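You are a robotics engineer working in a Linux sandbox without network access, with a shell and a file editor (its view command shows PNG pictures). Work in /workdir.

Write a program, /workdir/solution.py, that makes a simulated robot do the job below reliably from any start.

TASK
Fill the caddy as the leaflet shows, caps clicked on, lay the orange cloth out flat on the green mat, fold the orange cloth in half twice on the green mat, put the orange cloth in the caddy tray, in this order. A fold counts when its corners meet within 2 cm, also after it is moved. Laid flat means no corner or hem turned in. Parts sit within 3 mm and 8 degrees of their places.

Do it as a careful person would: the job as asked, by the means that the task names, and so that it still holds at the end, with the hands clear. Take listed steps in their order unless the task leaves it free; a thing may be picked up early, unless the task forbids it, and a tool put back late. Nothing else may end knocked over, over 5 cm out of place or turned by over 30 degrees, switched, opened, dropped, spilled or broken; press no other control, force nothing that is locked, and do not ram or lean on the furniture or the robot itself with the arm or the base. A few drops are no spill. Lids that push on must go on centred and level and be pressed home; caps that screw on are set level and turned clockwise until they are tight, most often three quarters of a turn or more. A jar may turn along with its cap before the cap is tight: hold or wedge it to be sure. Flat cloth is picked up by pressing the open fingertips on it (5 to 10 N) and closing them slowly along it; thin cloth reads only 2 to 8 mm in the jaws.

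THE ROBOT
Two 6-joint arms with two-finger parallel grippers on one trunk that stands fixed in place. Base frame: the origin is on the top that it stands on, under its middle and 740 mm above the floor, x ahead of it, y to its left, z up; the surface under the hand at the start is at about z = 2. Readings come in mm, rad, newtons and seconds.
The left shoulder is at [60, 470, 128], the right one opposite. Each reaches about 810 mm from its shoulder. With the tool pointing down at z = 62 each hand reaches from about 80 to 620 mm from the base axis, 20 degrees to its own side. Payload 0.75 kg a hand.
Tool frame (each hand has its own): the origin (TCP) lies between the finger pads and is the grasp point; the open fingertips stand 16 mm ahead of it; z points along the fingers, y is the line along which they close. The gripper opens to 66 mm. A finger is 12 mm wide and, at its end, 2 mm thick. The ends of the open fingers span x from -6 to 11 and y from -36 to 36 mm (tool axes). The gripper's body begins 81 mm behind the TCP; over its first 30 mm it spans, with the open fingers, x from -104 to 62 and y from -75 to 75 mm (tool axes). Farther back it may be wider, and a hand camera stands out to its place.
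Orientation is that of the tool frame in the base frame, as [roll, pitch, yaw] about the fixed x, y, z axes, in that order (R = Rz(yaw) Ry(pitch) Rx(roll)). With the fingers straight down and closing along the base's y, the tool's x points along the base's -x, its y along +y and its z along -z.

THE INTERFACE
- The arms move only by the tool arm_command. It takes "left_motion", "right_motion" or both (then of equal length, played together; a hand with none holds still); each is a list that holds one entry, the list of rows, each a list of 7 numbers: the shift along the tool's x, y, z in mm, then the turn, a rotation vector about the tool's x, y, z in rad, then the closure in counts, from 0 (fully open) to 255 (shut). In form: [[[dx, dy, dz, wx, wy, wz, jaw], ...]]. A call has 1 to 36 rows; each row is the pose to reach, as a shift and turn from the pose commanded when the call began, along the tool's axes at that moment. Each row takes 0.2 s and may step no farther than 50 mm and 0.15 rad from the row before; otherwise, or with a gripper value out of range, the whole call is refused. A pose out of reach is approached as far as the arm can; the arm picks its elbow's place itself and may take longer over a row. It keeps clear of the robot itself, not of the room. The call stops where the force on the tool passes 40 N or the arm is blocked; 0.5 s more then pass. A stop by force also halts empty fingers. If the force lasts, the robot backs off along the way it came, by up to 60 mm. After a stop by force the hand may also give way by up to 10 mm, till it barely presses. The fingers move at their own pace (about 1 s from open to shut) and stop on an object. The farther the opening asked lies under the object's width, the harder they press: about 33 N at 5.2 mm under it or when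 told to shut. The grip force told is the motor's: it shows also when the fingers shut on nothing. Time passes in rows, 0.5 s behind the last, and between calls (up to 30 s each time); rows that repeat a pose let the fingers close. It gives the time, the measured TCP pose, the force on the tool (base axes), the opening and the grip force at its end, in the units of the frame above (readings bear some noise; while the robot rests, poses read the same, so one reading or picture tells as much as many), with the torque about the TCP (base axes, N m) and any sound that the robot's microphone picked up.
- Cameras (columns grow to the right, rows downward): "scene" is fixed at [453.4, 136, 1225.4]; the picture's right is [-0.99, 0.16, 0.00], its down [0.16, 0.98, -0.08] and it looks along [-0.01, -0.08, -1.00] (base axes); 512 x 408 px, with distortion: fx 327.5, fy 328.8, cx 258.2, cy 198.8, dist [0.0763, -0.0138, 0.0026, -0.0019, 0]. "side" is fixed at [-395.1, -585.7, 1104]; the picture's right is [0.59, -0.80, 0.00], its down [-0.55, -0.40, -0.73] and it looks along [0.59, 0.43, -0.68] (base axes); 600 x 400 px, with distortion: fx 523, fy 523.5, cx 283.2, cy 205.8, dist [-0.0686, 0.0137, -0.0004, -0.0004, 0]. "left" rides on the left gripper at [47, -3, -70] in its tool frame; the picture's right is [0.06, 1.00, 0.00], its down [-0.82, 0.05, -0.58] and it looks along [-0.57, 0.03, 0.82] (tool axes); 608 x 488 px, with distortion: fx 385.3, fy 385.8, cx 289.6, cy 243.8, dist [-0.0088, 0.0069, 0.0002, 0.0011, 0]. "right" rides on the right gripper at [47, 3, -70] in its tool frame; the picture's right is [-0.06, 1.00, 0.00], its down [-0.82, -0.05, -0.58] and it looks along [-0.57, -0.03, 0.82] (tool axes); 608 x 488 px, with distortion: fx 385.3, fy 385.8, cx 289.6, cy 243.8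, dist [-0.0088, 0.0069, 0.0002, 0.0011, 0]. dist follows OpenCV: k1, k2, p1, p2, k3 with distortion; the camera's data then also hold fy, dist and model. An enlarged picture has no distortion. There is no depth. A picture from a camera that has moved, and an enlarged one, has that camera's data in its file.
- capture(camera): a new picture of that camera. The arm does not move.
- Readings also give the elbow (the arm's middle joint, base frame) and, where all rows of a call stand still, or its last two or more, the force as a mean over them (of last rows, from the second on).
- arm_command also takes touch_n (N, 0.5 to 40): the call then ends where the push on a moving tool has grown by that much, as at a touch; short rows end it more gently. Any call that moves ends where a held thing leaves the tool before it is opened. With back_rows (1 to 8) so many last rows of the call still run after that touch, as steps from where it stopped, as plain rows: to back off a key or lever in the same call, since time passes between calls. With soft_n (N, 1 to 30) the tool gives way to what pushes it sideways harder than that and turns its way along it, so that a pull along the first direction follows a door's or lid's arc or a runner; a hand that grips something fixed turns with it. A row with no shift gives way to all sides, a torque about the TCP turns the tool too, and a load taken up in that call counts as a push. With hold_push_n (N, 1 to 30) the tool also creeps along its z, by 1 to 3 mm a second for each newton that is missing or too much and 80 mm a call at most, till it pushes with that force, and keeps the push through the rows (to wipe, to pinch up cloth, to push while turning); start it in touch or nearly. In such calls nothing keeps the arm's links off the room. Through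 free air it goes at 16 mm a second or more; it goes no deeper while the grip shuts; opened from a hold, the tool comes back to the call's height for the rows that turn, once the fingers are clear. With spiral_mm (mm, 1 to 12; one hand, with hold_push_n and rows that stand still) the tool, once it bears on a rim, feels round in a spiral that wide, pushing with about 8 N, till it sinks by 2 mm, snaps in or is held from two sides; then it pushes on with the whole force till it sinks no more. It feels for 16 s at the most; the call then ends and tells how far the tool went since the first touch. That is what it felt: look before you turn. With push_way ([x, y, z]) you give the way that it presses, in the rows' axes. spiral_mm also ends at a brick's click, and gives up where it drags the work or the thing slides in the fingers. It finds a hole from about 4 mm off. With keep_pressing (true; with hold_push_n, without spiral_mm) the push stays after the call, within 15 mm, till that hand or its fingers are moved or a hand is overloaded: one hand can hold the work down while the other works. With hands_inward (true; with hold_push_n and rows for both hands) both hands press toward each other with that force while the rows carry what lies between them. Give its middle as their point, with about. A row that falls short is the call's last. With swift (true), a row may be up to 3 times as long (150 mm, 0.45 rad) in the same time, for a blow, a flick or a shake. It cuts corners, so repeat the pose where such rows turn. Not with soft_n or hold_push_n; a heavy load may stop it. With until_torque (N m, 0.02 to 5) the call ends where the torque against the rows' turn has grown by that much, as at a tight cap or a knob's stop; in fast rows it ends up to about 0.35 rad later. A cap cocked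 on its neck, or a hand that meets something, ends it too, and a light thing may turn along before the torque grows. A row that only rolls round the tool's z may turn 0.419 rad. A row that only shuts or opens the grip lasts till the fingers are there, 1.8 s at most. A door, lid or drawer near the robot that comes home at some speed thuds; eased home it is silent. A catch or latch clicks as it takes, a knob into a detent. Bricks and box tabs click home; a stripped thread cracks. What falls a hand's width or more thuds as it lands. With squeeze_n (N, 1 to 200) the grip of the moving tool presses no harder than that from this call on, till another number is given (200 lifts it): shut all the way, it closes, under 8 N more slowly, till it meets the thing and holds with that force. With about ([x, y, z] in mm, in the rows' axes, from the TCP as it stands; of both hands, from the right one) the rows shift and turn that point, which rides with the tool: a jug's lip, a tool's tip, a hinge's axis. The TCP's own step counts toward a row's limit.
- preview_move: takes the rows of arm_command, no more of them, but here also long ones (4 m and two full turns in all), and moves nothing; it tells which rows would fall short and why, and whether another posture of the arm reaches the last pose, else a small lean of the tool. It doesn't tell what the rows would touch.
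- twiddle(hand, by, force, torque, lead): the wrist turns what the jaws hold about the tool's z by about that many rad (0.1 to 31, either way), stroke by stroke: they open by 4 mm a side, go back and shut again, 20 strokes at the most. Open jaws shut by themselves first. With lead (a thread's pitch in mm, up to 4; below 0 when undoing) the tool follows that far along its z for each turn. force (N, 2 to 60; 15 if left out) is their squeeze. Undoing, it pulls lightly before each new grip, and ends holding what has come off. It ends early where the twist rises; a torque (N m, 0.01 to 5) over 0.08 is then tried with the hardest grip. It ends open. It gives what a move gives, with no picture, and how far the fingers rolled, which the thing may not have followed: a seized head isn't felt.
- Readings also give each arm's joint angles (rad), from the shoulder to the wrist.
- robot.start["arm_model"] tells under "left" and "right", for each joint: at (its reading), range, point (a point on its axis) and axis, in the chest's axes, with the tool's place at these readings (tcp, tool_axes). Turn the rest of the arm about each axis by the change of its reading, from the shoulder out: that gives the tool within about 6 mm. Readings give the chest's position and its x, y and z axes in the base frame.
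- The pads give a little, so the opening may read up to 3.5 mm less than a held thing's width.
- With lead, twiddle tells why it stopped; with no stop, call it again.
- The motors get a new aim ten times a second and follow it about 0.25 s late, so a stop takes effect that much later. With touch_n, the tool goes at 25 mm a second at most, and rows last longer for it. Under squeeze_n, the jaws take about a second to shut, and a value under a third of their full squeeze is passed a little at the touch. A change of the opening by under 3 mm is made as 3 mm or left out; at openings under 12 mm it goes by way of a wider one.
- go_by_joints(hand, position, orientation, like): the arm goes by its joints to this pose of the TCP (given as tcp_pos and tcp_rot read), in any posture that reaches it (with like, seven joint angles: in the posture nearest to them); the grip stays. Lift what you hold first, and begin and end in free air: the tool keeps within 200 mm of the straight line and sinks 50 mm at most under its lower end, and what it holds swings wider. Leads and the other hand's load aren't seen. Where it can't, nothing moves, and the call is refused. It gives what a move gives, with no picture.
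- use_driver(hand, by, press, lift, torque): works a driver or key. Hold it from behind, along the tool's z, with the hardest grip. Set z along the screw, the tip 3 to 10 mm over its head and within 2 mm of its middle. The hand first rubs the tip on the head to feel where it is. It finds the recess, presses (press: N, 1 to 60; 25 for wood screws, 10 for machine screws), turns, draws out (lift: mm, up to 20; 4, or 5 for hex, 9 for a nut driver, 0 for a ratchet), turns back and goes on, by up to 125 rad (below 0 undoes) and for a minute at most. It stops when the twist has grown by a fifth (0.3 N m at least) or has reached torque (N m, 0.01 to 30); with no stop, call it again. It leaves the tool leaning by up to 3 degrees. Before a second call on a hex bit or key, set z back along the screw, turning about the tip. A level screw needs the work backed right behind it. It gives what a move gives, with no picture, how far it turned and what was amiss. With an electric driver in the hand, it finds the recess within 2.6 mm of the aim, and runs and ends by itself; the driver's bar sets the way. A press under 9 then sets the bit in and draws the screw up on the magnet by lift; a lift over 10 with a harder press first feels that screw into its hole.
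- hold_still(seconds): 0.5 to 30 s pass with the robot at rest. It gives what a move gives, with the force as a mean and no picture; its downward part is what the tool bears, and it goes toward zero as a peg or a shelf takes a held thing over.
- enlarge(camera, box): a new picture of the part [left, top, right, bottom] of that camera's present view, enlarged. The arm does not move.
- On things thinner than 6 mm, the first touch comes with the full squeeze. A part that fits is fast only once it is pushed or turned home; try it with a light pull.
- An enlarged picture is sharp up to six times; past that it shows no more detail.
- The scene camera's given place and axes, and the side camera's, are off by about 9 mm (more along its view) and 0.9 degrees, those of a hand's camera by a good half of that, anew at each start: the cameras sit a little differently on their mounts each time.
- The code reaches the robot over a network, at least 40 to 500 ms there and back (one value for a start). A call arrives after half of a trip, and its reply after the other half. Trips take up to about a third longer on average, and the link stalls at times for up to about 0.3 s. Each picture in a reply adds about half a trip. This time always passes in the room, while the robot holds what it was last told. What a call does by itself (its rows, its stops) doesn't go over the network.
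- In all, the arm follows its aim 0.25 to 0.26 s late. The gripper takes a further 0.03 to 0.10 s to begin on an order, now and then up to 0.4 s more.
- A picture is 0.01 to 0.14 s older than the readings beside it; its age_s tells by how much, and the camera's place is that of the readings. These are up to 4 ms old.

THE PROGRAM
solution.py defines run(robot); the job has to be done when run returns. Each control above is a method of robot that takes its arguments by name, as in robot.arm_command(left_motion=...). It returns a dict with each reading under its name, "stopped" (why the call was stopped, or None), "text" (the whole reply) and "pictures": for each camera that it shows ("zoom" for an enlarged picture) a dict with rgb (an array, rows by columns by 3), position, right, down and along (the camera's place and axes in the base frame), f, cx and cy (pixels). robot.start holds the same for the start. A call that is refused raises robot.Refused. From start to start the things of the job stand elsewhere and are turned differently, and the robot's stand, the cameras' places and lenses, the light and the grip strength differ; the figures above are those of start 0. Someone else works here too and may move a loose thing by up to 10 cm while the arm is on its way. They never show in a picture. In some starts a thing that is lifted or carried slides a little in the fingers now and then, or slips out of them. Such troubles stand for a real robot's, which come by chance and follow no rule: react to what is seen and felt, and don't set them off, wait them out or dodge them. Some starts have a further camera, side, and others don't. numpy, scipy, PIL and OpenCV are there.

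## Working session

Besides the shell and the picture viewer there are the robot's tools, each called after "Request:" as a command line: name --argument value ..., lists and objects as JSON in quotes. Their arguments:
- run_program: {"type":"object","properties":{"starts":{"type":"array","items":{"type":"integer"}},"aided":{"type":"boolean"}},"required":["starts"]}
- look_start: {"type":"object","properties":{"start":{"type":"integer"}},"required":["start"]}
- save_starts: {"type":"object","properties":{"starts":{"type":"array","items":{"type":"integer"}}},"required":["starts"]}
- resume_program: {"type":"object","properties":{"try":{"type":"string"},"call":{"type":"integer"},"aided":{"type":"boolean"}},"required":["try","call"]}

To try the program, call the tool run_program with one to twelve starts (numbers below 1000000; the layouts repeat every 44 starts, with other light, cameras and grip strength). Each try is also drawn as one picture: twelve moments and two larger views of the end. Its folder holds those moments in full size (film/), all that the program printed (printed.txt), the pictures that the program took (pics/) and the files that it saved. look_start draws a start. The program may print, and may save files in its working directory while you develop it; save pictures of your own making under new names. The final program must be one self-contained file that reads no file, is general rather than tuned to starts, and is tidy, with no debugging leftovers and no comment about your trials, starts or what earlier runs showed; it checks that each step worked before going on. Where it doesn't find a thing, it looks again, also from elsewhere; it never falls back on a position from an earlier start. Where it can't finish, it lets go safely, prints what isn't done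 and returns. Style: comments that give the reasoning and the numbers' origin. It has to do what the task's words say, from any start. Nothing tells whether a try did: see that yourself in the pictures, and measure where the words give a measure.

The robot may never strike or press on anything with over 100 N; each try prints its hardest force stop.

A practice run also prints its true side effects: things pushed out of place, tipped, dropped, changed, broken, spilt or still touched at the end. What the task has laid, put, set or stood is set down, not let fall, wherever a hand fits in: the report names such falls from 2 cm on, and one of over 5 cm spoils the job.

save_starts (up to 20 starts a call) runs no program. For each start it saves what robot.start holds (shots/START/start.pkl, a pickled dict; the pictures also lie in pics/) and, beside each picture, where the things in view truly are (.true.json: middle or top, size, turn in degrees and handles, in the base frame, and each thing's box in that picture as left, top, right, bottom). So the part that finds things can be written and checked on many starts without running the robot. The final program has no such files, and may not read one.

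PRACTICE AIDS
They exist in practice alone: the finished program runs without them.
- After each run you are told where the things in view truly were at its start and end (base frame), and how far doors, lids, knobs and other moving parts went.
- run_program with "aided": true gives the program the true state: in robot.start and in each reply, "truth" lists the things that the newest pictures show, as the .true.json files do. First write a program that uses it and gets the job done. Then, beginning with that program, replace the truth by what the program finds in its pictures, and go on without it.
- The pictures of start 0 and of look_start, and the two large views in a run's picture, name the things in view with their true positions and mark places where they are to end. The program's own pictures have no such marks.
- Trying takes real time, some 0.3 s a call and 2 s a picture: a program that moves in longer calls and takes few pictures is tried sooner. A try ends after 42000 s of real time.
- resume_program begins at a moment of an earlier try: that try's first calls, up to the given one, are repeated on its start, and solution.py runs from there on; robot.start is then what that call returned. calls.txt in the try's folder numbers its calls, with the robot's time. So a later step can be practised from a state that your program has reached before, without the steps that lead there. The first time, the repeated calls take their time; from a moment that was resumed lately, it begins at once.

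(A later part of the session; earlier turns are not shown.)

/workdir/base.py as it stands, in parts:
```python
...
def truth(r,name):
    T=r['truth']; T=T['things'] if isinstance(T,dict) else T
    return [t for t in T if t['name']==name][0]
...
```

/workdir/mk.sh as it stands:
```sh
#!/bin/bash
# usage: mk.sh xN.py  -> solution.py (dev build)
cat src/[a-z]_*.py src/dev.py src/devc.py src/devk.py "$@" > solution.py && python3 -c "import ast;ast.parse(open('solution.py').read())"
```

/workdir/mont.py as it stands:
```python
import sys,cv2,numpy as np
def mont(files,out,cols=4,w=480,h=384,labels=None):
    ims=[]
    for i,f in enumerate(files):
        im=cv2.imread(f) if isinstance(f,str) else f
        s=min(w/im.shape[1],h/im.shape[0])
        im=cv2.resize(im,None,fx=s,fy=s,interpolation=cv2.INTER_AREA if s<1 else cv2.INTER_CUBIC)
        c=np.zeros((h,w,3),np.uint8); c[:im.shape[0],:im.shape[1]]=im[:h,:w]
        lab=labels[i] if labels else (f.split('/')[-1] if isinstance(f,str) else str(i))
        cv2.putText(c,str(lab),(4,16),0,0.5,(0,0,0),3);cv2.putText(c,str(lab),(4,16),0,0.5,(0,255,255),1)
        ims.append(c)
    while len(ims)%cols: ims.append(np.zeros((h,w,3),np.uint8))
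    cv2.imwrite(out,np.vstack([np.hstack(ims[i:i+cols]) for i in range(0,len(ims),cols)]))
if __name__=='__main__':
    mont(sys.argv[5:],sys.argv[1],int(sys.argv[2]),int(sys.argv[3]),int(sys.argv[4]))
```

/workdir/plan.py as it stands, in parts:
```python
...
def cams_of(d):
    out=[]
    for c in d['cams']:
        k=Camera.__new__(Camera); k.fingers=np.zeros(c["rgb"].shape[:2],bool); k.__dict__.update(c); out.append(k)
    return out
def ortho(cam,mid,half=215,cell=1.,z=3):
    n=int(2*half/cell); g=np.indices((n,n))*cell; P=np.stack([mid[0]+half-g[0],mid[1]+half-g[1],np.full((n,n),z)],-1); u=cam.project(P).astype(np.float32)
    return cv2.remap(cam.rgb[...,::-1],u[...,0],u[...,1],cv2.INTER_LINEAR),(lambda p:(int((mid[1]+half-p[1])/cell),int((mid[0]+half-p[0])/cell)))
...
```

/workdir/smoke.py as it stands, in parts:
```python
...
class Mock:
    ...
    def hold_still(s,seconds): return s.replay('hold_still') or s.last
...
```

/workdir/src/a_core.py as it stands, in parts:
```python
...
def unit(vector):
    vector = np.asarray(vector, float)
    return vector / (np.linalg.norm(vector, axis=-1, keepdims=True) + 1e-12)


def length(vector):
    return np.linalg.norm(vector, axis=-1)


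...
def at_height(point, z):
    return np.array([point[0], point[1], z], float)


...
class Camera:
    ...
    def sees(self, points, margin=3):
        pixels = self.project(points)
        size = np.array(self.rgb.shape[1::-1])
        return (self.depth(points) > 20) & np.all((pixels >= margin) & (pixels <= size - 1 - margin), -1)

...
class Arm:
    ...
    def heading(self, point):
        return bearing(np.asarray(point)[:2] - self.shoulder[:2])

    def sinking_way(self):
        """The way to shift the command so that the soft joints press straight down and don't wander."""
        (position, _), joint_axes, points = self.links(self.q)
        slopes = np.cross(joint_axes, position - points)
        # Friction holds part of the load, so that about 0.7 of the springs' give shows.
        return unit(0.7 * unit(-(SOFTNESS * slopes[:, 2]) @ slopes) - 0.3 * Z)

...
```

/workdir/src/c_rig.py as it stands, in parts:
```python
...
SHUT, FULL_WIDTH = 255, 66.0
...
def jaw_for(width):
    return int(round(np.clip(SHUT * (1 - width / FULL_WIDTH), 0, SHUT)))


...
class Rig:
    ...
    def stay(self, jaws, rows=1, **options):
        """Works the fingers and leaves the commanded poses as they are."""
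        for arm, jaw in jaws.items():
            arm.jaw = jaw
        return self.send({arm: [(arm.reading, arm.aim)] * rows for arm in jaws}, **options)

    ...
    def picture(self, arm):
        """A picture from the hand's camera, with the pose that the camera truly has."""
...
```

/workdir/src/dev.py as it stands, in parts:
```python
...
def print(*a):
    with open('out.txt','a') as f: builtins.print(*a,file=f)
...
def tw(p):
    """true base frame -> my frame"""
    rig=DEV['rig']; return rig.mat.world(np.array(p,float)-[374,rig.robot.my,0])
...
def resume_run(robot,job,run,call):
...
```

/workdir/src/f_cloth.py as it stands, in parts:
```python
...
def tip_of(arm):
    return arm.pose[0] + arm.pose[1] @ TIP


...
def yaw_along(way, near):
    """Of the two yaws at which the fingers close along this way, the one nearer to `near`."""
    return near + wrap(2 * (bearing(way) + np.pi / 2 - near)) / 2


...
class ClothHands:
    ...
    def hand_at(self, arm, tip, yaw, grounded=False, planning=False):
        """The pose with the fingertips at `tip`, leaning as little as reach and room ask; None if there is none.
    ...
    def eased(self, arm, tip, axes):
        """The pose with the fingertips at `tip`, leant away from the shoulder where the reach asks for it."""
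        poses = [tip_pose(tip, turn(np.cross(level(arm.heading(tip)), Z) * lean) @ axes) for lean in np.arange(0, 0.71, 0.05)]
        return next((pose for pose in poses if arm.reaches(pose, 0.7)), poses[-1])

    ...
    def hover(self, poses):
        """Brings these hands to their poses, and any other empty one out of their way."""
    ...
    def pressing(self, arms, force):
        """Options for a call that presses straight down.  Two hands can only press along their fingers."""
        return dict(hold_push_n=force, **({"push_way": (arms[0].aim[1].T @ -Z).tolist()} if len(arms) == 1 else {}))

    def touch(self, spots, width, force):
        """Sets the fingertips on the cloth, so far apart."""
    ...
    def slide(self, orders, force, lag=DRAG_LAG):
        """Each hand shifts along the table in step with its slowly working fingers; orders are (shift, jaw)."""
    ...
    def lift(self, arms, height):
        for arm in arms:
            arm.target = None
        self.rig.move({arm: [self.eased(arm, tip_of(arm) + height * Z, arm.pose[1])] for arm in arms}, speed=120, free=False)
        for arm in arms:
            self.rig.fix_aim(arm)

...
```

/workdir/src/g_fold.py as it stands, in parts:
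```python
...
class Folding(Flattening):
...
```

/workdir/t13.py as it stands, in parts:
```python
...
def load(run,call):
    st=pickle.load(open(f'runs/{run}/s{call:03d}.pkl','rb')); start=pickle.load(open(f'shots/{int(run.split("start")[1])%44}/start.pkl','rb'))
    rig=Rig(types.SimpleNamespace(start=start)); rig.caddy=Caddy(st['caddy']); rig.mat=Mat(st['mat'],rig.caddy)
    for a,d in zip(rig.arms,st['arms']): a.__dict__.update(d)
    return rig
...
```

```bash
cd /workdir && cat kl.py | head -30; for rs in "055 35" "054 23" "056 28"; do python3 kl.py $rs | cut -c1-210 | head -22; done
```

```text
"""compact cloth log: kl.py RUN starts|all [tags regex]"""
import sys,re,glob,ast,numpy as np
run=sys.argv[1]; S=sys.argv[2].split(',') if sys.argv[2]!='all' else sorted((d.split('start')[1] for d in glob.glob(f'runs/{run}_start*')),key=int); pat=sys.argv[3] if len(sys.argv)>3 else None
for s in S:
    out=[]
    for l in open(f'runs/{run}_start{s}/out.txt'):
        if l.startswith('K '):
            h,tag,wd,t=l.rstrip().split('|'); tag=tag.strip(); n=h.split()[1]
            C=np.array(ast.literal_eval(t[:t.rindex(']')+1])) if t else None; op=t.split()[-2] if t else ''
            if pat:
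                if re.search(pat,tag): out.append(f'\n  {n} {tag} {wd.strip()} {t.replace(" ","").replace("]]","]] ")}')
            elif tag.startswith('square'): out.append(f' {n}[{tag.split()[1][:4]}/{op}]')
            elif tag.startswith('pair'): out.append(' P('+' '.join(x.split('/')[0] for x in tag.split()[2:])+')')
            elif tag.startswith('taut'): out.append('t'+tag.split()[1]+'/'+tag.split()[3])
            elif tag.startswith('setback'): out.append(' !'+tag[8:40])
            elif tag in('shut','pinch'): out.append('x' if '0.0' in wd.replace(' ','').strip('[]').split(',') else '.')
            elif tag.startswith('box'): out.append(f' {tag}')
            elif tag in('smooth','flat','end'): out.append(' '+tag.upper())
            elif re.match('trail|far|apex',tag): out.append(' '+tag.rsplit('/',1)[0].replace(' ',''))
        elif re.match(r'VARIANT|\w*(Error|Trouble|Setback|Refused)',l): out.append(' '+l.strip()[:90])
    print(s,''.join(out))
35  #38[0.16/0.21] trailc1:3. far1.0/286Tc3:8.t340/246 apex1.2c0:14.t222/209 #94[0.93/0.95] SMOOTH #108[0.95/0.97] SMOOTH #124[0.95/0.98] SMOOTH #140[0.97/0.98] SMOOTH #157[0.96/0.98] P(c2:2 c3:3).t250/245 #185
23  #38[0.17/0.2] trailc1:5. far0.8/291Tc3:4.t346/262 apex1.7c0:17.t212/185 #97[0.88/0.89] trailc0:5. far1.0/347Sc2:9.t351/307 apex1.5c3:4.t242/217 #154[0.87/0.89] SMOOTH #170[0.97/0.97] SMOOTH #188[0.97/0.98] 
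28  #301[0.16/0.19] #301[0.16/0.19] trailc1:4. far2.1/304Tc3:16.t318/264 apex1.5c0:14.t229/202 #356[0.84/0.86] #356[0.84/0.86] SMOOTH #372[0.95/0.96] #372[0.95/0.96] SMOOTH #390[0.97/0.98] #390[0.97/0.98] SMOOT
```

```bash
cd /workdir && cat pl2.py t41.py cz.py | head -70; ls runs/055_start35 | head -40; ls runs/055_start35/pics | wc -l; du -sh runs; df -h /workdir | tail -1
```

```text
# pl2.py RUN start:call,call ... : plan views of chosen outlines -> v/a.png
from plan import *
ims=[];lab=[]
for a in sys.argv[2:]:
    s,cs=a.split(':')
    for c in cs.split(','): ims.append(show(f'runs/{sys.argv[1]}_start{s}/o{int(c):03d}.pkl',int(os.environ.get('HALF',170)))); lab.append(f'{s} {c}')
w=int(os.environ.get('W',340)); mont(ims,'v/a.png',int(os.environ.get('COLS',5)),w,w,lab)
from plan import *
ims=[];lab=[]
for a in sys.argv[1:]:
    r,s,c=a.split(':'); d=pickle.load(open(f'runs/{r}_start{s}/o{int(c):03d}.pkl','rb')); cams=cams_of(d); o=Outline(cams,d['around']); mid=(o.rim.max(0)+o.rim.min(0))/2
    for cam in cams[:2]:
        im,px=ortho(cam,mid,100,.5,8)
        for i,k in enumerate(d['C']): cv2.circle(im,px(k),3,(255,0,0),1); cv2.putText(im,str(i),px(k+[4,-4,0]),0,.4,(255,0,0),1)
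        ims.append(im); lab.append(a)
mont(ims,'v/a.png',6,300,300,lab)
# cz.py run_start:call:corner ... : close crops of a corner in all cameras of a saved outline -> v/a.png
from plan import *
ims=[];lab=[]
for a in sys.argv[1:]:
    r,n,k=a.split(':'); d=pickle.load(open(f'runs/{r}/o{int(n):03d}.pkl','rb')); c=d['C'][int(k)]
    best=max(cams_of(d),key=lambda cam:orange(ortho(cam,c,50,1.)[0][...,::-1].copy()).sum())
    im,px=ortho(best,c,60,.5); cv2.circle(im,px(c),3,(255,0,0),1); ims.append(im); lab.append(a[9:]+' z%d'%c[2])
mont(ims,'v/a.png',6,240,240,lab)
calls.txt
film
film.png
log.pkl
o038.pkl
o049.pkl
o070.pkl
o094.pkl
o108.pkl
o124.pkl
o140.pkl
o157.pkl
o185.pkl
o201.pkl
o219.pkl
o235.pkl
o253.pkl
o281.pkl
out.txt
pics
printed.txt
s035.pkl
s038.pkl
s049.pkl
s070.pkl
s094.pkl
s108.pkl
s124.pkl
s140.pkl
s157.pkl
s185.pkl
s201.pkl
s219.pkl
s235.pkl
s253.pkl
s281.pkl
solution.py
132
6.8G	runs
/dev/vda        252G  8.6G   73G  11% /
```

```bash
cd /workdir && python3 kl.py 055 35,38 'square' | cut -c1-200 | head -30; python3 kl.py 054 23 'square' | cut -c1-200 | head -10; python3 kl.py 056 28,40 'square' | cut -c1-200 | uniq | head -40
```

```text
35 
  #38 square 0.166 sides [ 55. 165.  70. 169.] flaws [4.6 1.4 4.4 5.1] off 324 hidden 0 [65.9, 65.9] [[260,-462,1],[320,-542,1],[275,-477,41],[357,-342,1]] 0.2157.0
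  #94 square 0.934 sides [268. 249. 251. 272.] flaws [0.8 4.5 1.3 1.1] off 54 hidden 0 [65.9, 65.4] [[176,-182,1],[429,-192,3],[459,60,3],[189,88,1]] 0.9511.0
  #108 square 0.958 sides [271. 260. 275. 261.] flaws [0.5 4.5 0.7 0.8] off 14 hidden 0 [65.9, 65.8] [[217,-192,4],[478,-187,3],[483,76,3],[208,71,3]] 0.9712.0
  #124 square 0.958 sides [269. 255. 268. 269.] flaws [0.6 4.4 5.9 0.6] off 54 hidden 0 [65.9, 65.4] [[172,-187,1],[432,-188,3],[450,68,3],[178,86,1]] 0.988.0
  #140 square 0.975 sides [272. 260. 274. 267.] flaws [0.6 4.1 0.7 0.5] off 11 hidden 0 [65.9, 65.9] [[217,-189,3],[478,-183,3],[489,80,3],[213,81,3]] 0.9811.0
  #157 square 0.968 sides [273. 255. 268. 271.] flaws [0.7 4.6 4.4 0.7] off 43 hidden 0 [65.9, 65.9] [[184,-188,1],[443,-185,3],[459,72,3],[184,85,1]] 0.987.0
  #185 square 0.949 sides [256. 267. 261. 273.] flaws [4.3 1.9 2.4 1.2] off 48 hidden 0 [65.8, 65.9] [[460,-183,3],[446,75,3],[188,81,1],[195,-194,1]] 0.9711.0
  #201 square 0.991 sides [261. 272. 272. 273.] flaws [4.6 2.3 0.4 0.4] off 11 hidden 0 [65.4, 65.9] [[495,-195,3],[490,68,3],[227,83,3],[221,-192,3]] 1.08.0
  #219 square 0.973 sides [261. 269. 264. 274.] flaws [4.8 0.9 2.7 0.8] off 43 hidden 0 [65.9, 65.9] [[464,-191,3],[452,70,3],[190,84,1],[190,-192,1]] 0.998.0
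  #235 square 0.982 sides [259. 268. 273. 273.] flaws [4.6 1.4 0.4 0.6] off 10 hidden 0 [65.8, 65.9] [[492,-192,3],[485,66,3],[223,86,3],[217,-191,3]] 1.07.0
  #253 square 0.966 sides [259. 270. 268. 272.] flaws [4.4 0.9 1.6 6.9] off 46 hidden 0 [65.6, 65.9] [[461,-192,3],[448,69,3],[187,83,1],[187,-192,1]] 1.08.0
  #281 square 0.949 sides [267. 265. 258. 269.] flaws [1.3 1.1 1.1 2.6] off 45 hidden 0 [65.6, 65.9] [[183,-187,1],[452,-200,3],[462,70,3],[192,82,2]] 0.9713.0
38 
  #38 square 0.181 sides [103. 155.  45. 151.] flaws [4.5 1.2 2.5 4. ] off 335 hidden 0 [66.0, 66.0] [[276,-488,1],[325,-560,1],[281,-514,46],[394,-378,4]] 0.271.0
  #75 square 0.460 sides [212. 242. 147. 148.] flaws [5.  8.5 8.2 0.4] off 133 hidden 0 [66.0, 66.0] [[269,-92,5],[516,-170,3],[341,-148,3],[448,23,12]] 0.4630.0
  #129 square 0.925 sides [263. 255. 237. 270.] flaws [4.6 1.  2.2 1.1] off 63 hidden 0 [66.0, 65.7] [[433,-249,5],[441,12,11],[190,56,2],[206,-189,24]] 0.9324.0
  #146 square 0.953 sides [265. 274. 239. 266.] flaws [2.6 2.2 3.1 1.9] off 38 hidden 0 [65.8, 65.5] [[495,-226,5],[471,39,11],[206,39,3],[259,-195,26]] 0.9626.0
  #162 square 0.951 sides [270. 258. 251. 271.] flaws [4.3 0.7 3.8 1.8] off 69 hidden 0 [65.7, 65.7] [[427,-254,5],[451,8,11],[195,64,3],[193,-192,22]] 0.9622.0
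  #179 square 0.955 sides [261. 277. 247. 266.] flaws [2.5 1.1 3.7 1.3] off 32 hidden 0 [66.0, 66.0] [[495,-231,5],[478,34,9],[213,43,3],[255,-202,23]] 0.9623.0
  #197 square 0.952 sides [263. 266. 245. 275.] flaws [3.5 1.3 2.7 1.3] off 57 hidden 0 [66.0, 66.0] [[439,-252,5],[459,9,9],[199,60,3],[204,-194,9]] 0.9713.0
  #237 square 0.389 sides [ 19. 337.  39. 353.] flaws [6.3 4.7 0.9 2.9] off 86 hidden 0 [66.0, 65.8] [[436,-304,3],[321,-123,3],[425,58,14],[325,-128,11]] 0.427.0
  #304 square 0.209 sides [ 58. 210. 179. 244.] flaws [ 4.   8.4 14.5  1.7] off 132 hidden 0 [66.0, 65.8] [[353,-148,4],[247,-105,9],[188,62,8],[179,-179,19]] 0.2534.0
23 
  #38 square 0.176 sides [ 71. 171.  42. 154.] flaws [5.5 0.9 4.5 1.5] off 297 hidden 0 [66.0, 66.0] [[362,-406,1],[425,-494,1],[374,-447,26],[444,-319,1]] 0.251.0
  #97 square 0.882 sides [263. 215. 262. 270.] flaws [0.6 2.5 0.6 2.5] off 67 hidden 0 [66.0, 66.0] [[158,-175,3],[421,-159,7],[450,59,7],[186,90,1]] 0.8921.0
  #154 square 0.877 sides [253. 262. 239. 268.] flaws [4.2 0.9 0.9 0.7] off 60 hidden 0 [65.8, 66.0] [[429,-221,4],[437,36,11],[187,81,2],[213,-190,3]] 0.8921.0
  #170 square 0.972 sides [264. 264. 271. 268.] flaws [2.4 0.7 0.5 0.8] off 12 hidden 0 [65.8, 66.0] [[487,-197,4],[483,64,10],[221,90,4],[215,-181,3]] 0.9712.0
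  #188 square 0.975 sides [264. 265. 273. 275.] flaws [3.7 0.8 0.6 1.1] off 39 hidden 0 [66.0, 66.0] [[457,-198,5],[453,62,10],[188,89,3],[183,-188,1]] 0.9812.0
  #204 square 0.987 sides [266. 268. 272. 273.] flaws [2.1 0.7 0.6 0.5] off 12 hidden 0 [66.0, 65.5] [[485,-196,4],[484,69,10],[220,96,3],[210,-180,3]] 0.9910.0
  #221 square 0.982 sides [265. 267. 272. 275.] flaws [3.6 0.5 0.7 1. ] off 40 hidden 0 [66.0, 65.5] [[457,-199,5],[452,63,10],[187,87,3],[182,-190,1]] 0.9910.0
  #246 square 0.950 sides [258. 267. 263. 272.] flaws [3.8 0.5 0.7 1. ] off 46 hidden 0 [66.0, 66.0] [[445,-204,5],[446,59,10],[185,84,1],[181,-191,1]] 0.9613.0
28 
  #301 square 0.163 sides [ 75. 158.  61. 132.] flaws [4.5 6.3 4.2 1.6] off 298 hidden 0 [65.8, 66.0] [[303,-439,1],[387,-496,1],[319,-476,28],[363,-360,1]] 0.1958.0
  #356 square 0.840 sides [238. 256. 261. 239.] flaws [0.6 4.3 2.2 6.7] off 87 hidden 0 [66.0, 66.0] [[163,-185,5],[413,-168,3],[405,90,3],[166,38,1]] 0.8621.0
  #372 square 0.957 sides [268. 272. 259. 254.] flaws [0.6 4.1 0.4 1.9] off 20 hidden 0 [66.0, 66.0] [[214,-192,10],[472,-190,3],[485,73,5],[216,64,6]] 0.9615.0
  #390 square 0.973 sides [273. 268. 260. 274.] flaws [0.8 4.2 0.6 1.1] off 53 hidden 0 [66.0, 66.0] [[176,-189,5],[438,-186,3],[459,72,5],[185,84,4]] 0.987.0
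  #407 square 0.984 sides [274. 257. 275. 268.] flaws [0.6 4.2 0.5 0.9] off 18 hidden 0 [66.0, 66.0] [[219,-198,7],[483,-179,3],[486,81,5],[210,72,5]] 0.997.0
  #425 square 0.976 sides [271. 256. 273. 275.] flaws [0.8 4.  1.3 1.2] off 41 hidden 0 [65.8, 66.0] [[175,-186,5],[437,-180,3],[454,80,5],[180,87,1]] 0.997.0
  #453 square 0.857 sides [234. 268. 233. 258.] flaws [0.9 5.2 0.7 5. ] off 61 hidden 0 [65.9, 65.5] [[217,-180,3],[428,-160,3],[432,101,4],[189,64,6]] 0.8717.0
  #469 square 0.878 sides [258. 259. 240. 252.] flaws [0.6 4.7 0.6 2.7] off 44 hidden 0 [66.0, 66.0] [[266,-201,3],[486,-183,3],[486,80,4],[227,52,4]] 0.8927.0
  #487 square 0.903 sides [271. 257. 246. 274.] flaws [0.4 4.3 9.2 1.3] off 55 hidden 0 [66.0, 65.9] [[210,-193,3],[422,-212,3],[473,45,4],[201,73,3]] 0.9215.0
  #501 square 0.960 sides [272. 259. 267. 261.] flaws [0.8 4.7 1.3 1.2] off 32 hidden 0 [66.0, 66.0] [[217,-211,9],[472,-197,3],[478,66,4],[205,53,6]] 0.9713.0
40 
  #422 square 0.186 sides [114. 145.  85. 120.] flaws [2.1 1.7 3.6 1.8] off 286 hidden 0 [65.5, 66.1] [[256,-390,1],[289,-479,13],[270,-446,43],[353,-324,2]] 0.261.0
  #484 square 0.292 sides [130. 214.  54. 169.] flaws [0.6 2.9 2.  3. ] off 124 hidden 0 [66.1, 66.1] [[373,-134,3],[346,-229,3],[329,-196,25],[375,19,5]] 0.338.0
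  #526 square 0.321 sides [ 18. 235.  72. 271.] flaws [5.  5.1 1.2 1.3] off 92 hidden 0 [65.8, 66.1] [[373,-159,8],[438,-211,3],[415,-165,13],[413,66,4]] 0.3141.0
  #561 square 0.455 sides [110. 297.  37. 257.] flaws [1.9 1.9 3.6 2.6] off 133 hidden 0 [66.1, 66.1] [[381,-63,27],[398,-222,15],[394,4,5],[343,71,3]] 0.4636.0
  #603 square 0.302 sides [ 54. 278.  51. 287.] flaws [1.7 8.5 4.9 2. ] off 119 hidden 0 [66.1, 66.1] [[388,-111,16],[433,-225,25],[421,-66,3],[430,84,3]] 0.3162.0
  #639 square 0.484 sides [138. 273.  62. 256.] flaws [2.3 4.8 2.9 1.2] off 119 hidden 0 [66.1, 66.1] [[279,17,5],[314,-192,3],[301,-54,8],[323,46,3]] 0.533.0
  #691 square 0.878 sides [263. 242. 258. 274.] flaws [3.3 1.9 0.6 0.8] off 77 hidden 0 [66.1, 66.1] [[168,-178,13],[419,-213,11],[458,31,3],[201,84,2]] 0.8918.0
  #706 square 0.898 sides [265. 261. 264. 256.] flaws [6.  2.9 0.8 1.4] off 27 hidden 0 [66.1, 66.1] [[235,-203,13],[495,-190,6],[468,71,3],[215,58,5]] 0.9117.0
```

```bash
cd /workdir && python3 kl.py 055 35 '.' | cut -c1-200 | tail -12; python3 cz.py 055_start35:70:1 055_start35:94:1 055_start35:140:1 055_start35:253:1 055_start35:281:1 054_start23:72:1 2>&1 | tail -1; ls runs/054_start23/o* runs/056_start28/o* | tr '\n' ' '
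```

```text
  #229 stroked [[43.0, 7.0], [35.0, -8.0]] [13.1, 14.2] [[492,-191,2],[487,66,2],[223,86,3],[217,-191,3]] 0.998.0
  #235 square 0.982 sides [259. 268. 273. 273.] flaws [4.6 1.4 0.4 0.6] off 10 hidden 0 [65.8, 65.9] [[492,-192,3],[485,66,3],[223,86,3],[217,-191,3]] 1.07.0
  #235 smooth [65.8, 65.9] [[492,-192,3],[485,66,3],[223,86,3],[217,-191,3]] 1.07.0
  #244 stroked [[-41.0, 1.0], [-31.0, -10.0]] [13.9, 14.4] [[463,-193,3],[450,68,3],[188,83,1],[189,-196,1]] 0.987.0
  #253 square 0.966 sides [259. 270. 268. 272.] flaws [4.4 0.9 1.6 6.9] off 46 hidden 0 [65.6, 65.9] [[461,-192,3],[448,69,3],[187,83,1],[187,-192,1]] 1.08.0
  #253 pair 0 c3:4/0.42 c0:4/0.86 [65.6, 65.9] [[461,-192,3],[448,69,3],[187,83,1],[187,-192,1]] 1.08.0
  #265 shut [1.9, 2.2] [[468,-163,2],[442,67,3],[184,74,1],[206,-172,3]] 0.9123.0
  #268 taut 230 from 222 asked 239 F1 [1.9, 2.2] [[562,-197,283],[571,-186,77],[578,73,73],[572,55,283]] 0.16315.0
  #269 laid [1.9, 2.2] [[217,-200,11],[452,-200,3],[461,70,3],[228,60,6]] 0.8937.0
  #271 open [43.5, 44.8] [[188,-192,3],[452,-200,3],[461,70,3],[194,87,1]] 0.9810.0
  #281 square 0.949 sides [267. 265. 258. 269.] flaws [1.3 1.1 1.1 2.6] off 45 hidden 0 [65.6, 65.9] [[183,-187,1],[452,-200,3],[462,70,3],[192,82,2]] 0.9713.0
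  #281 smooth [65.6, 65.9] [[183,-187,1],[452,-200,3],[462,70,3],[192,82,2]] 0.9713.0
FileNotFoundError: [Errno 2] No such file or directory: 'runs/054_start23/o072.pkl'
runs/054_start23/o038.pkl runs/054_start23/o050.pkl runs/054_start23/o071.pkl runs/054_start23/o097.pkl runs/054_start23/o110.pkl runs/054_start23/o129.pkl runs/054_start23/o154.pkl runs/054_start23/o170.pkl runs/054_start23/o188.pkl runs/054_start23/o204.pkl runs/054_start23/o221.pkl runs/054_start23/o246.pkl runs/054_start23/out.txt runs/056_start28/o301.pkl runs/056_start28/o311.pkl runs/056_start28/o331.pkl runs/056_start28/o356.pkl runs/056_start28/o372.pkl runs/056_start28/o390.pkl runs/056_start28/o407.pkl runs/056_start28/o425.pkl runs/056_start28/o453.pkl runs/056_start28/o469.pkl runs/056_start28/o487.pkl runs/056_start28/o501.pkl runs/056_start28/out.txt 
```

```bash
cd /workdir && cat > cz2.py <<'E'
# cz2.py run:start:call:corner ... : raw crops (all cameras that show it) around a true corner -> v/a.png
from plan import *
ims=[];lab=[]
for a in sys.argv[1:]:
    r,s,n,k=a.split(':'); d=pickle.load(open(f'runs/{r}_start{s}/o{int(n):03d}.pkl','rb')); c=d['C'][int(k)]
    for cam in [m for m in cams_of(d) if m.sees(c,10)][:int(os.environ.get('N',2))]:
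        im,px=ortho(cam,c,35,.25,max(c[2],3)); cv2.circle(im,px(c),2,(255,0,0),1); ims.append(im); lab.append(a+' z%d'%c[2])
w=int(os.environ.get('W',200)); mont(ims,'v/a.png',int(os.environ.get('COLS',7)),w,w,lab)
E
python3 cz2.py 055:35:38:1 055:35:70:1 055:35:94:1 055:35:140:1 055:35:253:1 055:35:281:1 056:28:301:1 056:28:331:1 056:28:356:1 056:28:407:1 054:23:38:1 054:23:71:1 054:23:97:1 054:23:204:1 2>&1 | tail -1
```

```text
(no output)
```

View /workdir/v/a.png

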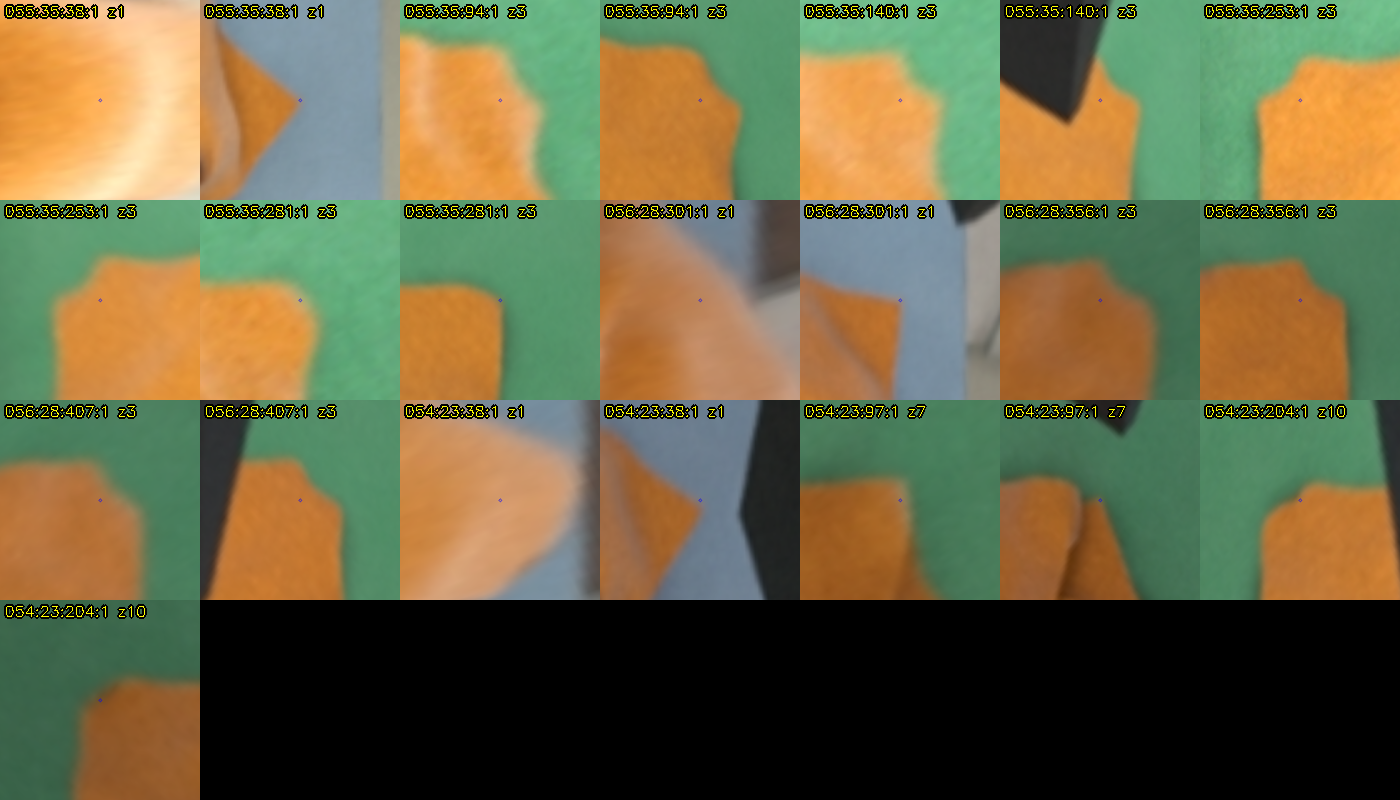

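```bash
cd /workdir && grep -n "def press\|sinking_way" -A3 src/e_caddy.py | head -60; cat > x41.py <<'E'
def job(rig):
    F=Folding(rig); arm=rig.right; rig.robot.quiet=True
    def T(): return tw(rig.robot.truth['orange cloth']['own_corners'])
    C=T(); print('start',C[1]); out=unit(C[1]-C[3]); T0=C[1].copy()
    for d,force in ((8,12),(8,25),(6,25),(10,30)):
        tip=at_height(T()[1]-d*out,3); yaw=yaw_along(out,arm.heading(tip))
        pose=F.hand_at(arm,tip,yaw,True)
        if d==8 and force==12: F.hover({arm:F.eased(arm,tip+80*Z,pose[1])})
        F.touch({arm:(tip,pose[1])},0,4)
        print('touch',d,force,'tip-T',(tip_of(arm)-T()[1])@out,tip_of(arm),T()[1])
        rig.stay({arm:SHUT},rows=8,hold_push_n=force,push_way=(arm.aim[1].T@arm.sinking_way()).tolist())
        print('pressed',(tip_of(arm)-T()[1])@out,tip_of(arm),T()[1],arm.force)
        F.lift([arm],30); rig.robot.hold_still(seconds=1)
        print('lifted',T()[1],(T()[1]-T0)@out)
        rig.picture(arm)
        if (T()[1]-T0)@out>12: break
def run(robot): resume_run(robot,job,'055_start35',140)
E
./mk.sh x41.py; sed -n 138,142p runs/055_start35/calls.txt | cut -c1-100
```

```text
354:    def press_home(self, part):
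355-        """Presses on the cap with the shut fingertips, till it is heard to snap on."""
356-        rig, arm = self.rig, self.arm
357-        top = part.foot + part.height * Z
--
363:            way = arm.sinking_way()
364-            if force <= 30:
365-                reply = rig.stay({arm: SHUT}, rows=8, hold_push_n=force, push_way=(way @ arm.aim[1]).tolist())
366-            else:
138 202.4 s arm_command
139 202.5 s capture
140 202.8 s capture
141 205.7 s arm_command
142 208.3 s arm_command
```

Request:
resume_program --try "055_start35" --call 140 --aided true

```text
start 35: the program ran to its end; ended at 245 s after 38 calls; force stops 0; side effects: none; picture: runs/057_start35/film.png
truly, at the start (base frame, mm): screen spray middle [451.0, 414.0, 45.0], turned 34.0 degrees; putty pot middle [571.0, 286.0, 22.0], turned 131.0 degrees; red dust brush middle [499.0, 149.0, 39.0], turned -86.0 degrees; yellow swab tube middle [643.0, 376.0, 35.0], turned 136.0 degrees; teal spray cap middle [540.0, 384.0, 13.0], turned 49.0 degrees; purple pot cap middle [562.0, 190.0, 5.0], turned -5.0 degrees; black tube cap middle [576.0, 131.0, 7.0], turned 7.0 degrees; orange cloth middle [304.0, -434.0, 22.0], its own corners [[253.0, -460.0, 1.0], [313.0, -541.0, 1.0], [268.0, -475.0, 41.0], [351.0, -341.0, 1.0]], 21% lying open; green mat top [374.0, -90.0, 2.0], turned -90.0 degrees; caddy tray top [306.0, 230.0, 4.0], turned -90.0 degrees; yellow mended phone middle [467.0, 705.0, 77.0], turned -90.0 degrees; test charger middle [345.0, 745.0, 19.0], turned -90.0 degrees; blue mended phone middle [467.0, 785.0, 77.0], turned -90.0 degrees; green mended phone middle [467.0, 625.0, 77.0], turned -90.0 degrees; white mended phone middle [467.0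, 865.0, 77.0], turned -90.0 degrees; black mended phone middle [467.0, 545.0, 77.0], turned -90.0 degrees
truly, at the end (base frame, mm): screen spray middle [451.0, 414.0, 45.0], turned 34.0 degrees; putty pot middle [571.0, 286.0, 22.0], turned 131.0 degrees; red dust brush middle [499.0, 149.0, 39.0], turned -86.0 degrees; yellow swab tube middle [643.0, 376.0, 35.0], turned 136.0 degrees; teal spray cap middle [540.0, 384.0, 13.0], turned 49.0 degrees; purple pot cap middle [562.0, 190.0, 5.0], turned -5.0 degrees; black tube cap middle [576.0, 131.0, 7.0], turned 7.0 degrees; orange cloth middle [349.0, -55.0, 3.0], its own corners [[212.0, -187.0, 3.0], [472.0, -183.0, 3.0], [486.0, 80.0, 3.0], [210.0, 83.0, 3.0]], 98% lying open; green mat top [374.0, -90.0, 2.0], turned -90.0 degrees; caddy tray top [306.0, 230.0, 4.0], turned -90.0 degrees; caddy leaflet middle [646.0, -335.0, 133.0], turned -90.0 degrees; white charging lead middle [303.0, 444.0, 2.0]; white charging lead middle [225.0, 444.0, 2.0]; white charging lead middle [381.0, 444.0, 2.0]; black mended phone middle [467.0, 545.0, 77.0], turned -90.0 degrees; charging lead plug middle [282.0, 552.0, 4.0], turned 0.0 degrees
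```

```bash
cd /workdir; cat runs/057_start35/out.txt | cut -c1-200 | head -30; ls runs/057_start35/pics | head
```

```text
start [ 477.7 -183.1    3. ]
touch 8 12 tip-T -7.272342304608466 [ 473.4 -177.1    4.4] [ 477.7 -183.1    2. ]
pressed -7.700831563591765 [ 473.  -176.9    4. ] [ 477.7 -183.1    2. ] [ 1.2  1.7 14.7]
lifted [ 477.7 -183.1    3. ] 0.0
touch 8 25 tip-T -7.498328820103268 [ 473.9 -176.3    3.5] [ 477.7 -183.1    2. ]
pressed -8.29217405856572 [ 473.3 -175.8    3.7] [ 477.7 -183.1    2. ] [-1.1 -0.3 27.3]
lifted [ 476.7 -183.1    3. ] -0.7030854179099495
touch 6 25 tip-T -7.7486290434418335 [ 473.7 -177.2    4.1] [ 477.7 -184.1    2. ]
pressed -6.741467432123771 [ 474.3 -178.     3.5] [ 477.7 -184.1    2. ] [-0.8 -1.3 28.1]
lifted [ 477.7 -183.1    3. ] 0.0
touch 10 30 tip-T -12.021220178583965 [ 471.2 -173.7    3.6] [ 477.7 -184.1    2. ]
pressed -11.561656838957116 [ 471.3 -174.2    3.9] [ 477.7 -184.1    2. ] [-1.3 -3.3 34.5]
lifted [ 476.7 -183.1    3. ] -0.7030854179099495
169_right.json
169_right.png
180_right.json
180_right.png
191_right.json
191_right.png
201_right.json
201_right.png
211_right.json
211_right.png
```

```bash
cd /workdir; cat > x41.py <<'E'
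def job(rig):
    F=Folding(rig); arm=rig.right; rig.robot.quiet=True
    def T(): return tw(rig.robot.truth['orange cloth']['own_corners'])
    def cured(tag):
        rig.picture(arm); C=T(); d=[length(C[1]-C[k]).round() for k in (0,2,3)]; print(tag,'w',round(time.time()-rig.robot.t0),C[1],d); return d[0]>269 and d[1]>272
    C=T(); print('start',C[1]); out=unit(C[1]-C[3]); first=True
    for back,force in ((2,8),(2,18),(-3,28)):
        tip=at_height(T()[1]-(back+10)*out,3); yaw=yaw_along(out,arm.heading(tip))
        pose=F.hand_at(arm,tip,yaw,True)
        if first: F.hover({arm:F.eased(arm,tip+80*Z,pose[1])}); first=False
        F.touch({arm:(tip,pose[1])},18,force)
        print('touch',back,force,'outer finger-T',(tip_of(arm)-T()[1])@out+arm.width/2+1,tip_of(arm),T()[1],arm.force)
        F.slide({arm:(11*out,jaw_for(42))},force)
        print('wiped',(tip_of(arm)-T()[1])@out+arm.width/2+1,tip_of(arm),T()[1],arm.force,arm.width)
        F.lift([arm],30)
        if cured('lifted'): return
def run(robot): resume_run(robot,job,'055_start35',140)
E
./mk.sh x41.py
```

```text
(no output)
```

Request:
resume_program --try "055_start35" --call 140 --aided true

```text
start 35: the program ran to its end; ended at 230 s after 26 calls; force stops 0; side effects: ck cloth is still touched; picture: runs/058_start35/film.png
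truly, at the start (base frame, mm): screen spray middle [451.0, 414.0, 45.0], turned 34.0 degrees; putty pot middle [571.0, 286.0, 22.0], turned 131.0 degrees; red dust brush middle [499.0, 149.0, 39.0], turned -86.0 degrees; yellow swab tube middle [643.0, 376.0, 35.0], turned 136.0 degrees; teal spray cap middle [540.0, 384.0, 13.0], turned 49.0 degrees; purple pot cap middle [562.0, 190.0, 5.0], turned -5.0 degrees; black tube cap middle [576.0, 131.0, 7.0], turned 7.0 degrees; orange cloth middle [304.0, -434.0, 22.0], its own corners [[253.0, -460.0, 1.0], [313.0, -541.0, 1.0], [268.0, -475.0, 41.0], [351.0, -341.0, 1.0]], 21% lying open; green mat top [374.0, -90.0, 2.0], turned -90.0 degrees; caddy tray top [306.0, 230.0, 4.0], turned -90.0 degrees; yellow mended phone middle [467.0, 705.0, 77.0], turned -90.0 degrees; test charger middle [345.0, 745.0, 19.0], turned -90.0 degrees; blue mended phone middle [467.0, 785.0, 77.0], turned -90.0 degrees; green mended phone middle [467.0, 625.0, 77.0], turned -90.0 degrees; white mended phone middle [467.0, 865.0, 77.0], turned -90.0 degrees; black mended phone middle [467.0, 545.0, 77.0], turned -90.0 degrees
truly, at the end (base frame, mm): screen spray middle [451.0, 414.0, 45.0], turned 34.0 degrees; putty pot middle [571.0, 286.0, 22.0], turned 131.0 degrees; red dust brush middle [499.0, 149.0, 39.0], turned -86.0 degrees; yellow swab tube middle [643.0, 376.0, 35.0], turned 136.0 degrees; teal spray cap middle [540.0, 384.0, 13.0], turned 49.0 degrees; purple pot cap middle [562.0, 190.0, 5.0], turned -5.0 degrees; black tube cap middle [576.0, 131.0, 7.0], turned 7.0 degrees; orange cloth middle [365.0, -66.0, 3.0], its own corners [[241.0, -210.0, 3.0], [497.0, -186.0, 2.0], [490.0, 77.0, 3.0], [217.0, 63.0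, 3.0]], 99% lying open; green mat top [374.0, -90.0, 2.0], turned -90.0 degrees; caddy tray top [306.0, 230.0, 4.0], turned -90.0 degrees; caddy leaflet middle [646.0, -335.0, 133.0], turned -90.0 degrees; white charging lead middle [303.0, 444.0, 2.0]; white charging lead middle [225.0, 444.0, 2.0]; white charging lead middle [381.0, 444.0, 2.0]; black mended phone middle [467.0, 545.0, 77.0], turned -90.0 degrees; charging lead plug middle [282.0, 552.0, 4.0], turned 0.0 degrees
```

```bash
cd /workdir; cat runs/058_start35/out.txt | cut -c1-200 | head -30
```

```text
start [ 477.7 -183.1    3. ]
touch 2 8 outer finger-T -1.6642974517872293 [ 470.5 -173.6    4. ] [ 477.7 -183.1    2. ] [0.  0.5 7.3]
wiped 0.09105999612772919 [ 469.  -169.3    4.4] [ 482.8 -186.     2. ] [-10.3  -1.8  10.1] 41.3
lifted w 46 [ 482.8 -187.     3. ] [np.float64(260.0), np.float64(262.0), np.float64(373.0)]
touch 2 18 outer finger-T -1.3412698056970864 [ 476.3 -177.4    4.2] [ 482.8 -187.     2. ] [-5.7 -4.4 16.9]
wiped -0.9729653901036812 [ 474.9 -170.     3.6] [ 488.8 -188.     2. ] [-14.3  -3.2  19.9] 41.0
lifted w 89 [ 489.8 -186.     3. ] [np.float64(259.0), np.float64(261.0), np.float64(373.0)]
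touch -3 28 outer finger-T 4.450930610316934 [ 489.  -179.7    4.9] [ 490.8 -186.     2. ] [-2.4 -1.5 19.1]
wiped 5.61556797843931 [ 491.8 -172.2    4.4] [ 499.8 -185.9    2. ] [-18.3  -5.1  28.6] 39.8
lifted w 137 [ 501.8 -185.9    2. ] [np.float64(257.0), np.float64(263.0), np.float64(375.0)]
```

```bash
cd /workdir && cat > x41.py <<'E'
def job(rig):
    F=Folding(rig); arm=rig.right; L=rig.left; rig.robot.quiet=True
    def T(): return tw(rig.robot.truth['orange cloth']['own_corners'])
    def cured(tag):
        rig.picture(arm); C=T(); d=np.array([length(C[1]-C[k]).round() for k in (0,2,3)]); print(tag,'w',round(time.time()-rig.robot.t0),C[1],d); return d[2]>382
    C=T(); print('start',C[1]); out=unit(C[1]-C[3])
    def spot(a,tip): return tip,F.hand_at(a,tip,yaw_along(out,a.heading(tip)),True)[1]
    pin=spot(L,at_height(C[1]-230*out,3)); s=spot(arm,at_height(C[1]-8*out,3))
    F.hover({L:F.eased(L,pin[0]+80*Z,pin[1]),arm:F.eased(arm,s[0]+80*Z,s[1])})
    F.touch({L:pin},20,8); rig.stay({L:L.jaw},rows=5,keep_pressing=True,**F.pressing([L],28))
    for force in (5,10,18):
        s=spot(arm,at_height(T()[1]-8*out,3))
        F.touch({arm:s},0,force)
        print('touch',force,'finger-T',(tip_of(arm)-T()[1])@out,tip_of(arm),T()[1],arm.force,L.force)
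        F.slide({arm:((30+force*.7)*out,arm.jaw)},force)
        print('wiped',(tip_of(arm)-T()[1])@out,tip_of(arm),T()[1],arm.force,tip_of(L))
        F.lift([arm],30)
        if cured('lifted'): return
def run(robot): resume_run(robot,job,'055_start35',140)
E
./mk.sh x41.py
```

```text
(no output)
```

Request:
resume_program --try "055_start35" --call 140 --aided true

```text
start 35: the program ran to its end; ended at 223 s after 12 calls; force stops 0; side effects: ck cloth is still touched; picture: runs/059_start35/film.png
truly, at the start (base frame, mm): screen spray middle [451.0, 414.0, 45.0], turned 34.0 degrees; putty pot middle [571.0, 286.0, 22.0], turned 131.0 degrees; red dust brush middle [499.0, 149.0, 39.0], turned -86.0 degrees; yellow swab tube middle [643.0, 376.0, 35.0], turned 136.0 degrees; teal spray cap middle [540.0, 384.0, 13.0], turned 49.0 degrees; purple pot cap middle [562.0, 190.0, 5.0], turned -5.0 degrees; black tube cap middle [576.0, 131.0, 7.0], turned 7.0 degrees; orange cloth middle [304.0, -434.0, 22.0], its own corners [[253.0, -460.0, 1.0], [313.0, -541.0, 1.0], [268.0, -475.0, 41.0], [351.0, -341.0, 1.0]], 21% lying open; green mat top [374.0, -90.0, 2.0], turned -90.0 degrees; caddy tray top [306.0, 230.0, 4.0], turned -90.0 degrees; yellow mended phone middle [467.0, 705.0, 77.0], turned -90.0 degrees; test charger middle [345.0, 745.0, 19.0], turned -90.0 degrees; blue mended phone middle [467.0, 785.0, 77.0], turned -90.0 degrees; green mended phone middle [467.0, 625.0, 77.0], turned -90.0 degrees; white mended phone middle [467.0, 865.0, 77.0], turned -90.0 degrees; black mended phone middle [467.0, 545.0, 77.0], turned -90.0 degrees
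truly, at the end (base frame, mm): screen spray middle [451.0, 414.0, 45.0], turned 34.0 degrees; putty pot middle [571.0, 286.0, 22.0], turned 131.0 degrees; red dust brush middle [499.0, 149.0, 39.0], turned -86.0 degrees; yellow swab tube middle [643.0, 376.0, 35.0], turned 136.0 degrees; teal spray cap middle [540.0, 384.0, 13.0], turned 49.0 degrees; purple pot cap middle [562.0, 190.0, 5.0], turned -5.0 degrees; black tube cap middle [576.0, 131.0, 7.0], turned 7.0 degrees; orange cloth middle [351.0, -57.0, 4.0], its own corners [[212.0, -186.0, 3.0], [473.0, -183.0, 3.0], [486.0, 79.0, 3.0], [217.0, 72.0, 3.0]], 95% lying open; green mat top [374.0, -90.0, 2.0], turned -90.0 degrees; caddy tray top [306.0, 230.0, 4.0], turned -90.0 degrees; caddy leaflet middle [646.0, -335.0, 133.0], turned -90.0 degrees; care caddy middle [337.0, 230.0, 12.0], turned -90.0 degrees
```

```bash
cd /workdir; cat runs/059_start35/out.txt | cut -c1-200 | head -30
```

```text
start [ 477.7 -183.1    3. ]
     #12 TEXT stopped in row 1 (left hand): the held thing left the tool; the commanded pose is now the measured one
Traceback (most recent call last):
  File "solution.py", line 2774, in resume_run
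    try: job(rig)
         ~~~^^^^^
  File "solution.py", line 2843, in job
    F.touch({arm:s},0,force)
    ~~~~~~~^^^^^^^^^^^^^^^^^
  File "solution.py", line 1956, in touch
    rig.settle(arms, 1.5, 2)
    ~~~~~~~~~~^^^^^^^^^^^^^^
  File "solution.py", line 810, in settle
    self.move({arm: [arm.target] for arm in off})
    ~~~~~~~~~^^^^^^^^^^^^^^^^^^^^^^^^^^^^^^^^^^^^
  File "solution.py", line 715, in move
    return self.play(plans, jaws, free, **options)
           ~~~~~~~~~^^^^^^^^^^^^^^^^^^^^^^^^^^^^^^
  File "solution.py", line 747, in play
    reply = self.send({arm: rows[arm][first:last] for arm in rows}, **options)
  File "solution.py", line 793, in send
    raise Setback("a move was stopped: " + reply["stopped"])
<run_path>.Setback: a move was stopped: stopped in row 1 (left hand): the held thing left the tool; the commanded pose is now the measured one
```

```bash
cd /workdir && sed -i 's/F.touch({L:pin},20,8); rig.stay({L:L.jaw},rows=5,keep_pressing=True,\*\*F.pressing(\[L\],28))/F.touch({L:pin},0,8); rig.stay({L:L.jaw},rows=6,keep_pressing=True,hold_push_n=26,push_way=(L.aim[1].T@L.sinking_way()).tolist()); print("pin",tip_of(L),pin[0],L.force)/' x41.py && ./mk.sh x41.py
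```

```text
(no output)
```

Request:
resume_program --try "055_start35" --call 140 --aided true

```text
start 35: the program ran to its end; ended at 234 s after 26 calls; force stops 0; side effects: ck cloth is still touched; picture: runs/060_start35/film.png
truly, at the start (base frame, mm): screen spray middle [451.0, 414.0, 45.0], turned 34.0 degrees; putty pot middle [571.0, 286.0, 22.0], turned 131.0 degrees; red dust brush middle [499.0, 149.0, 39.0], turned -86.0 degrees; yellow swab tube middle [643.0, 376.0, 35.0], turned 136.0 degrees; teal spray cap middle [540.0, 384.0, 13.0], turned 49.0 degrees; purple pot cap middle [562.0, 190.0, 5.0], turned -5.0 degrees; black tube cap middle [576.0, 131.0, 7.0], turned 7.0 degrees; orange cloth middle [304.0, -434.0, 22.0], its own corners [[253.0, -460.0, 1.0], [313.0, -541.0, 1.0], [268.0, -475.0, 41.0], [351.0, -341.0, 1.0]], 21% lying open; green mat top [374.0, -90.0, 2.0], turned -90.0 degrees; caddy tray top [306.0, 230.0, 4.0], turned -90.0 degrees; yellow mended phone middle [467.0, 705.0, 77.0], turned -90.0 degrees; test charger middle [345.0, 745.0, 19.0], turned -90.0 degrees; blue mended phone middle [467.0, 785.0, 77.0], turned -90.0 degrees; green mended phone middle [467.0, 625.0, 77.0], turned -90.0 degrees; white mended phone middle [467.0, 865.0, 77.0], turned -90.0 degrees; black mended phone middle [467.0, 545.0, 77.0], turned -90.0 degrees
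truly, at the end (base frame, mm): screen spray middle [451.0, 414.0, 45.0], turned 34.0 degrees; putty pot middle [571.0, 286.0, 22.0], turned 131.0 degrees; red dust brush middle [499.0, 149.0, 39.0], turned -86.0 degrees; yellow swab tube middle [643.0, 376.0, 35.0], turned 136.0 degrees; teal spray cap middle [540.0, 384.0, 13.0], turned 49.0 degrees; purple pot cap middle [562.0, 190.0, 5.0], turned -5.0 degrees; black tube cap middle [576.0, 131.0, 7.0], turned 7.0 degrees; orange cloth middle [353.0, -57.0, 4.0], its own corners [[227.0, -193.0, 3.0], [487.0, -188.0, 3.0], [490.0, 69.0, 3.0], [214.0, 81.0, 3.0]], 93% lying open; green mat top [374.0, -90.0, 2.0], turned -90.0 degrees; caddy tray top [306.0, 230.0, 4.0], turned -90.0 degrees; caddy leaflet middle [646.0, -335.0, 133.0], turned -90.0 degrees; care caddy middle [337.0, 230.0, 12.0], turned -90.0 degrees
```

```bash
cd /workdir; cat runs/060_start35/out.txt | cut -c1-200 | head -14
```

```text
start [ 477.7 -183.1    3. ]
pin [315.  -21.7   3.3] [314.8 -20.8   3. ] [-0.7  1.1 28.1]
touch 5 finger-T -8.171987636146168 [ 473.  -176.3    3.3] [ 477.7 -183.1    2. ] [ 0.7 -1.5 10.8] [-1.9  1.9 28.3]
wiped -15.584787084133483 [ 488.  -187.7    3.2] [ 497.9 -199.9    5. ] [-11.8  -0.4   7.5] [314.9 -21.5   3.5]
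lifted w 152 [ 487.8 -191.     3. ] [256. 258. 382.]
touch 10 finger-T -9.649707543909445 [ 483.  -184.1    4.2] [ 489.8 -191.     2. ] [-0.1 -0.7 14.4] [-1.7 -0.1 28.6]
wiped -8.624641125428811 [ 498.6 -192.9    3.7] [ 505.8 -197.9    2. ] [-11.    1.6  10.2] [315.2 -22.    3.5]
lifted w 252 [ 491.8 -188.     3. ] [260. 257. 383.]
```

```bash
cd /workdir && ls runs/060_start35/pics/*.png | head; python3 mont.py v/a.png 2 608 488 $(ls runs/060_start35/pics/*right.png | tail -2)
```

```text
runs/060_start35/pics/170_right.png
runs/060_start35/pics/189_right.png
runs/060_start35/pics/198_right.png
```

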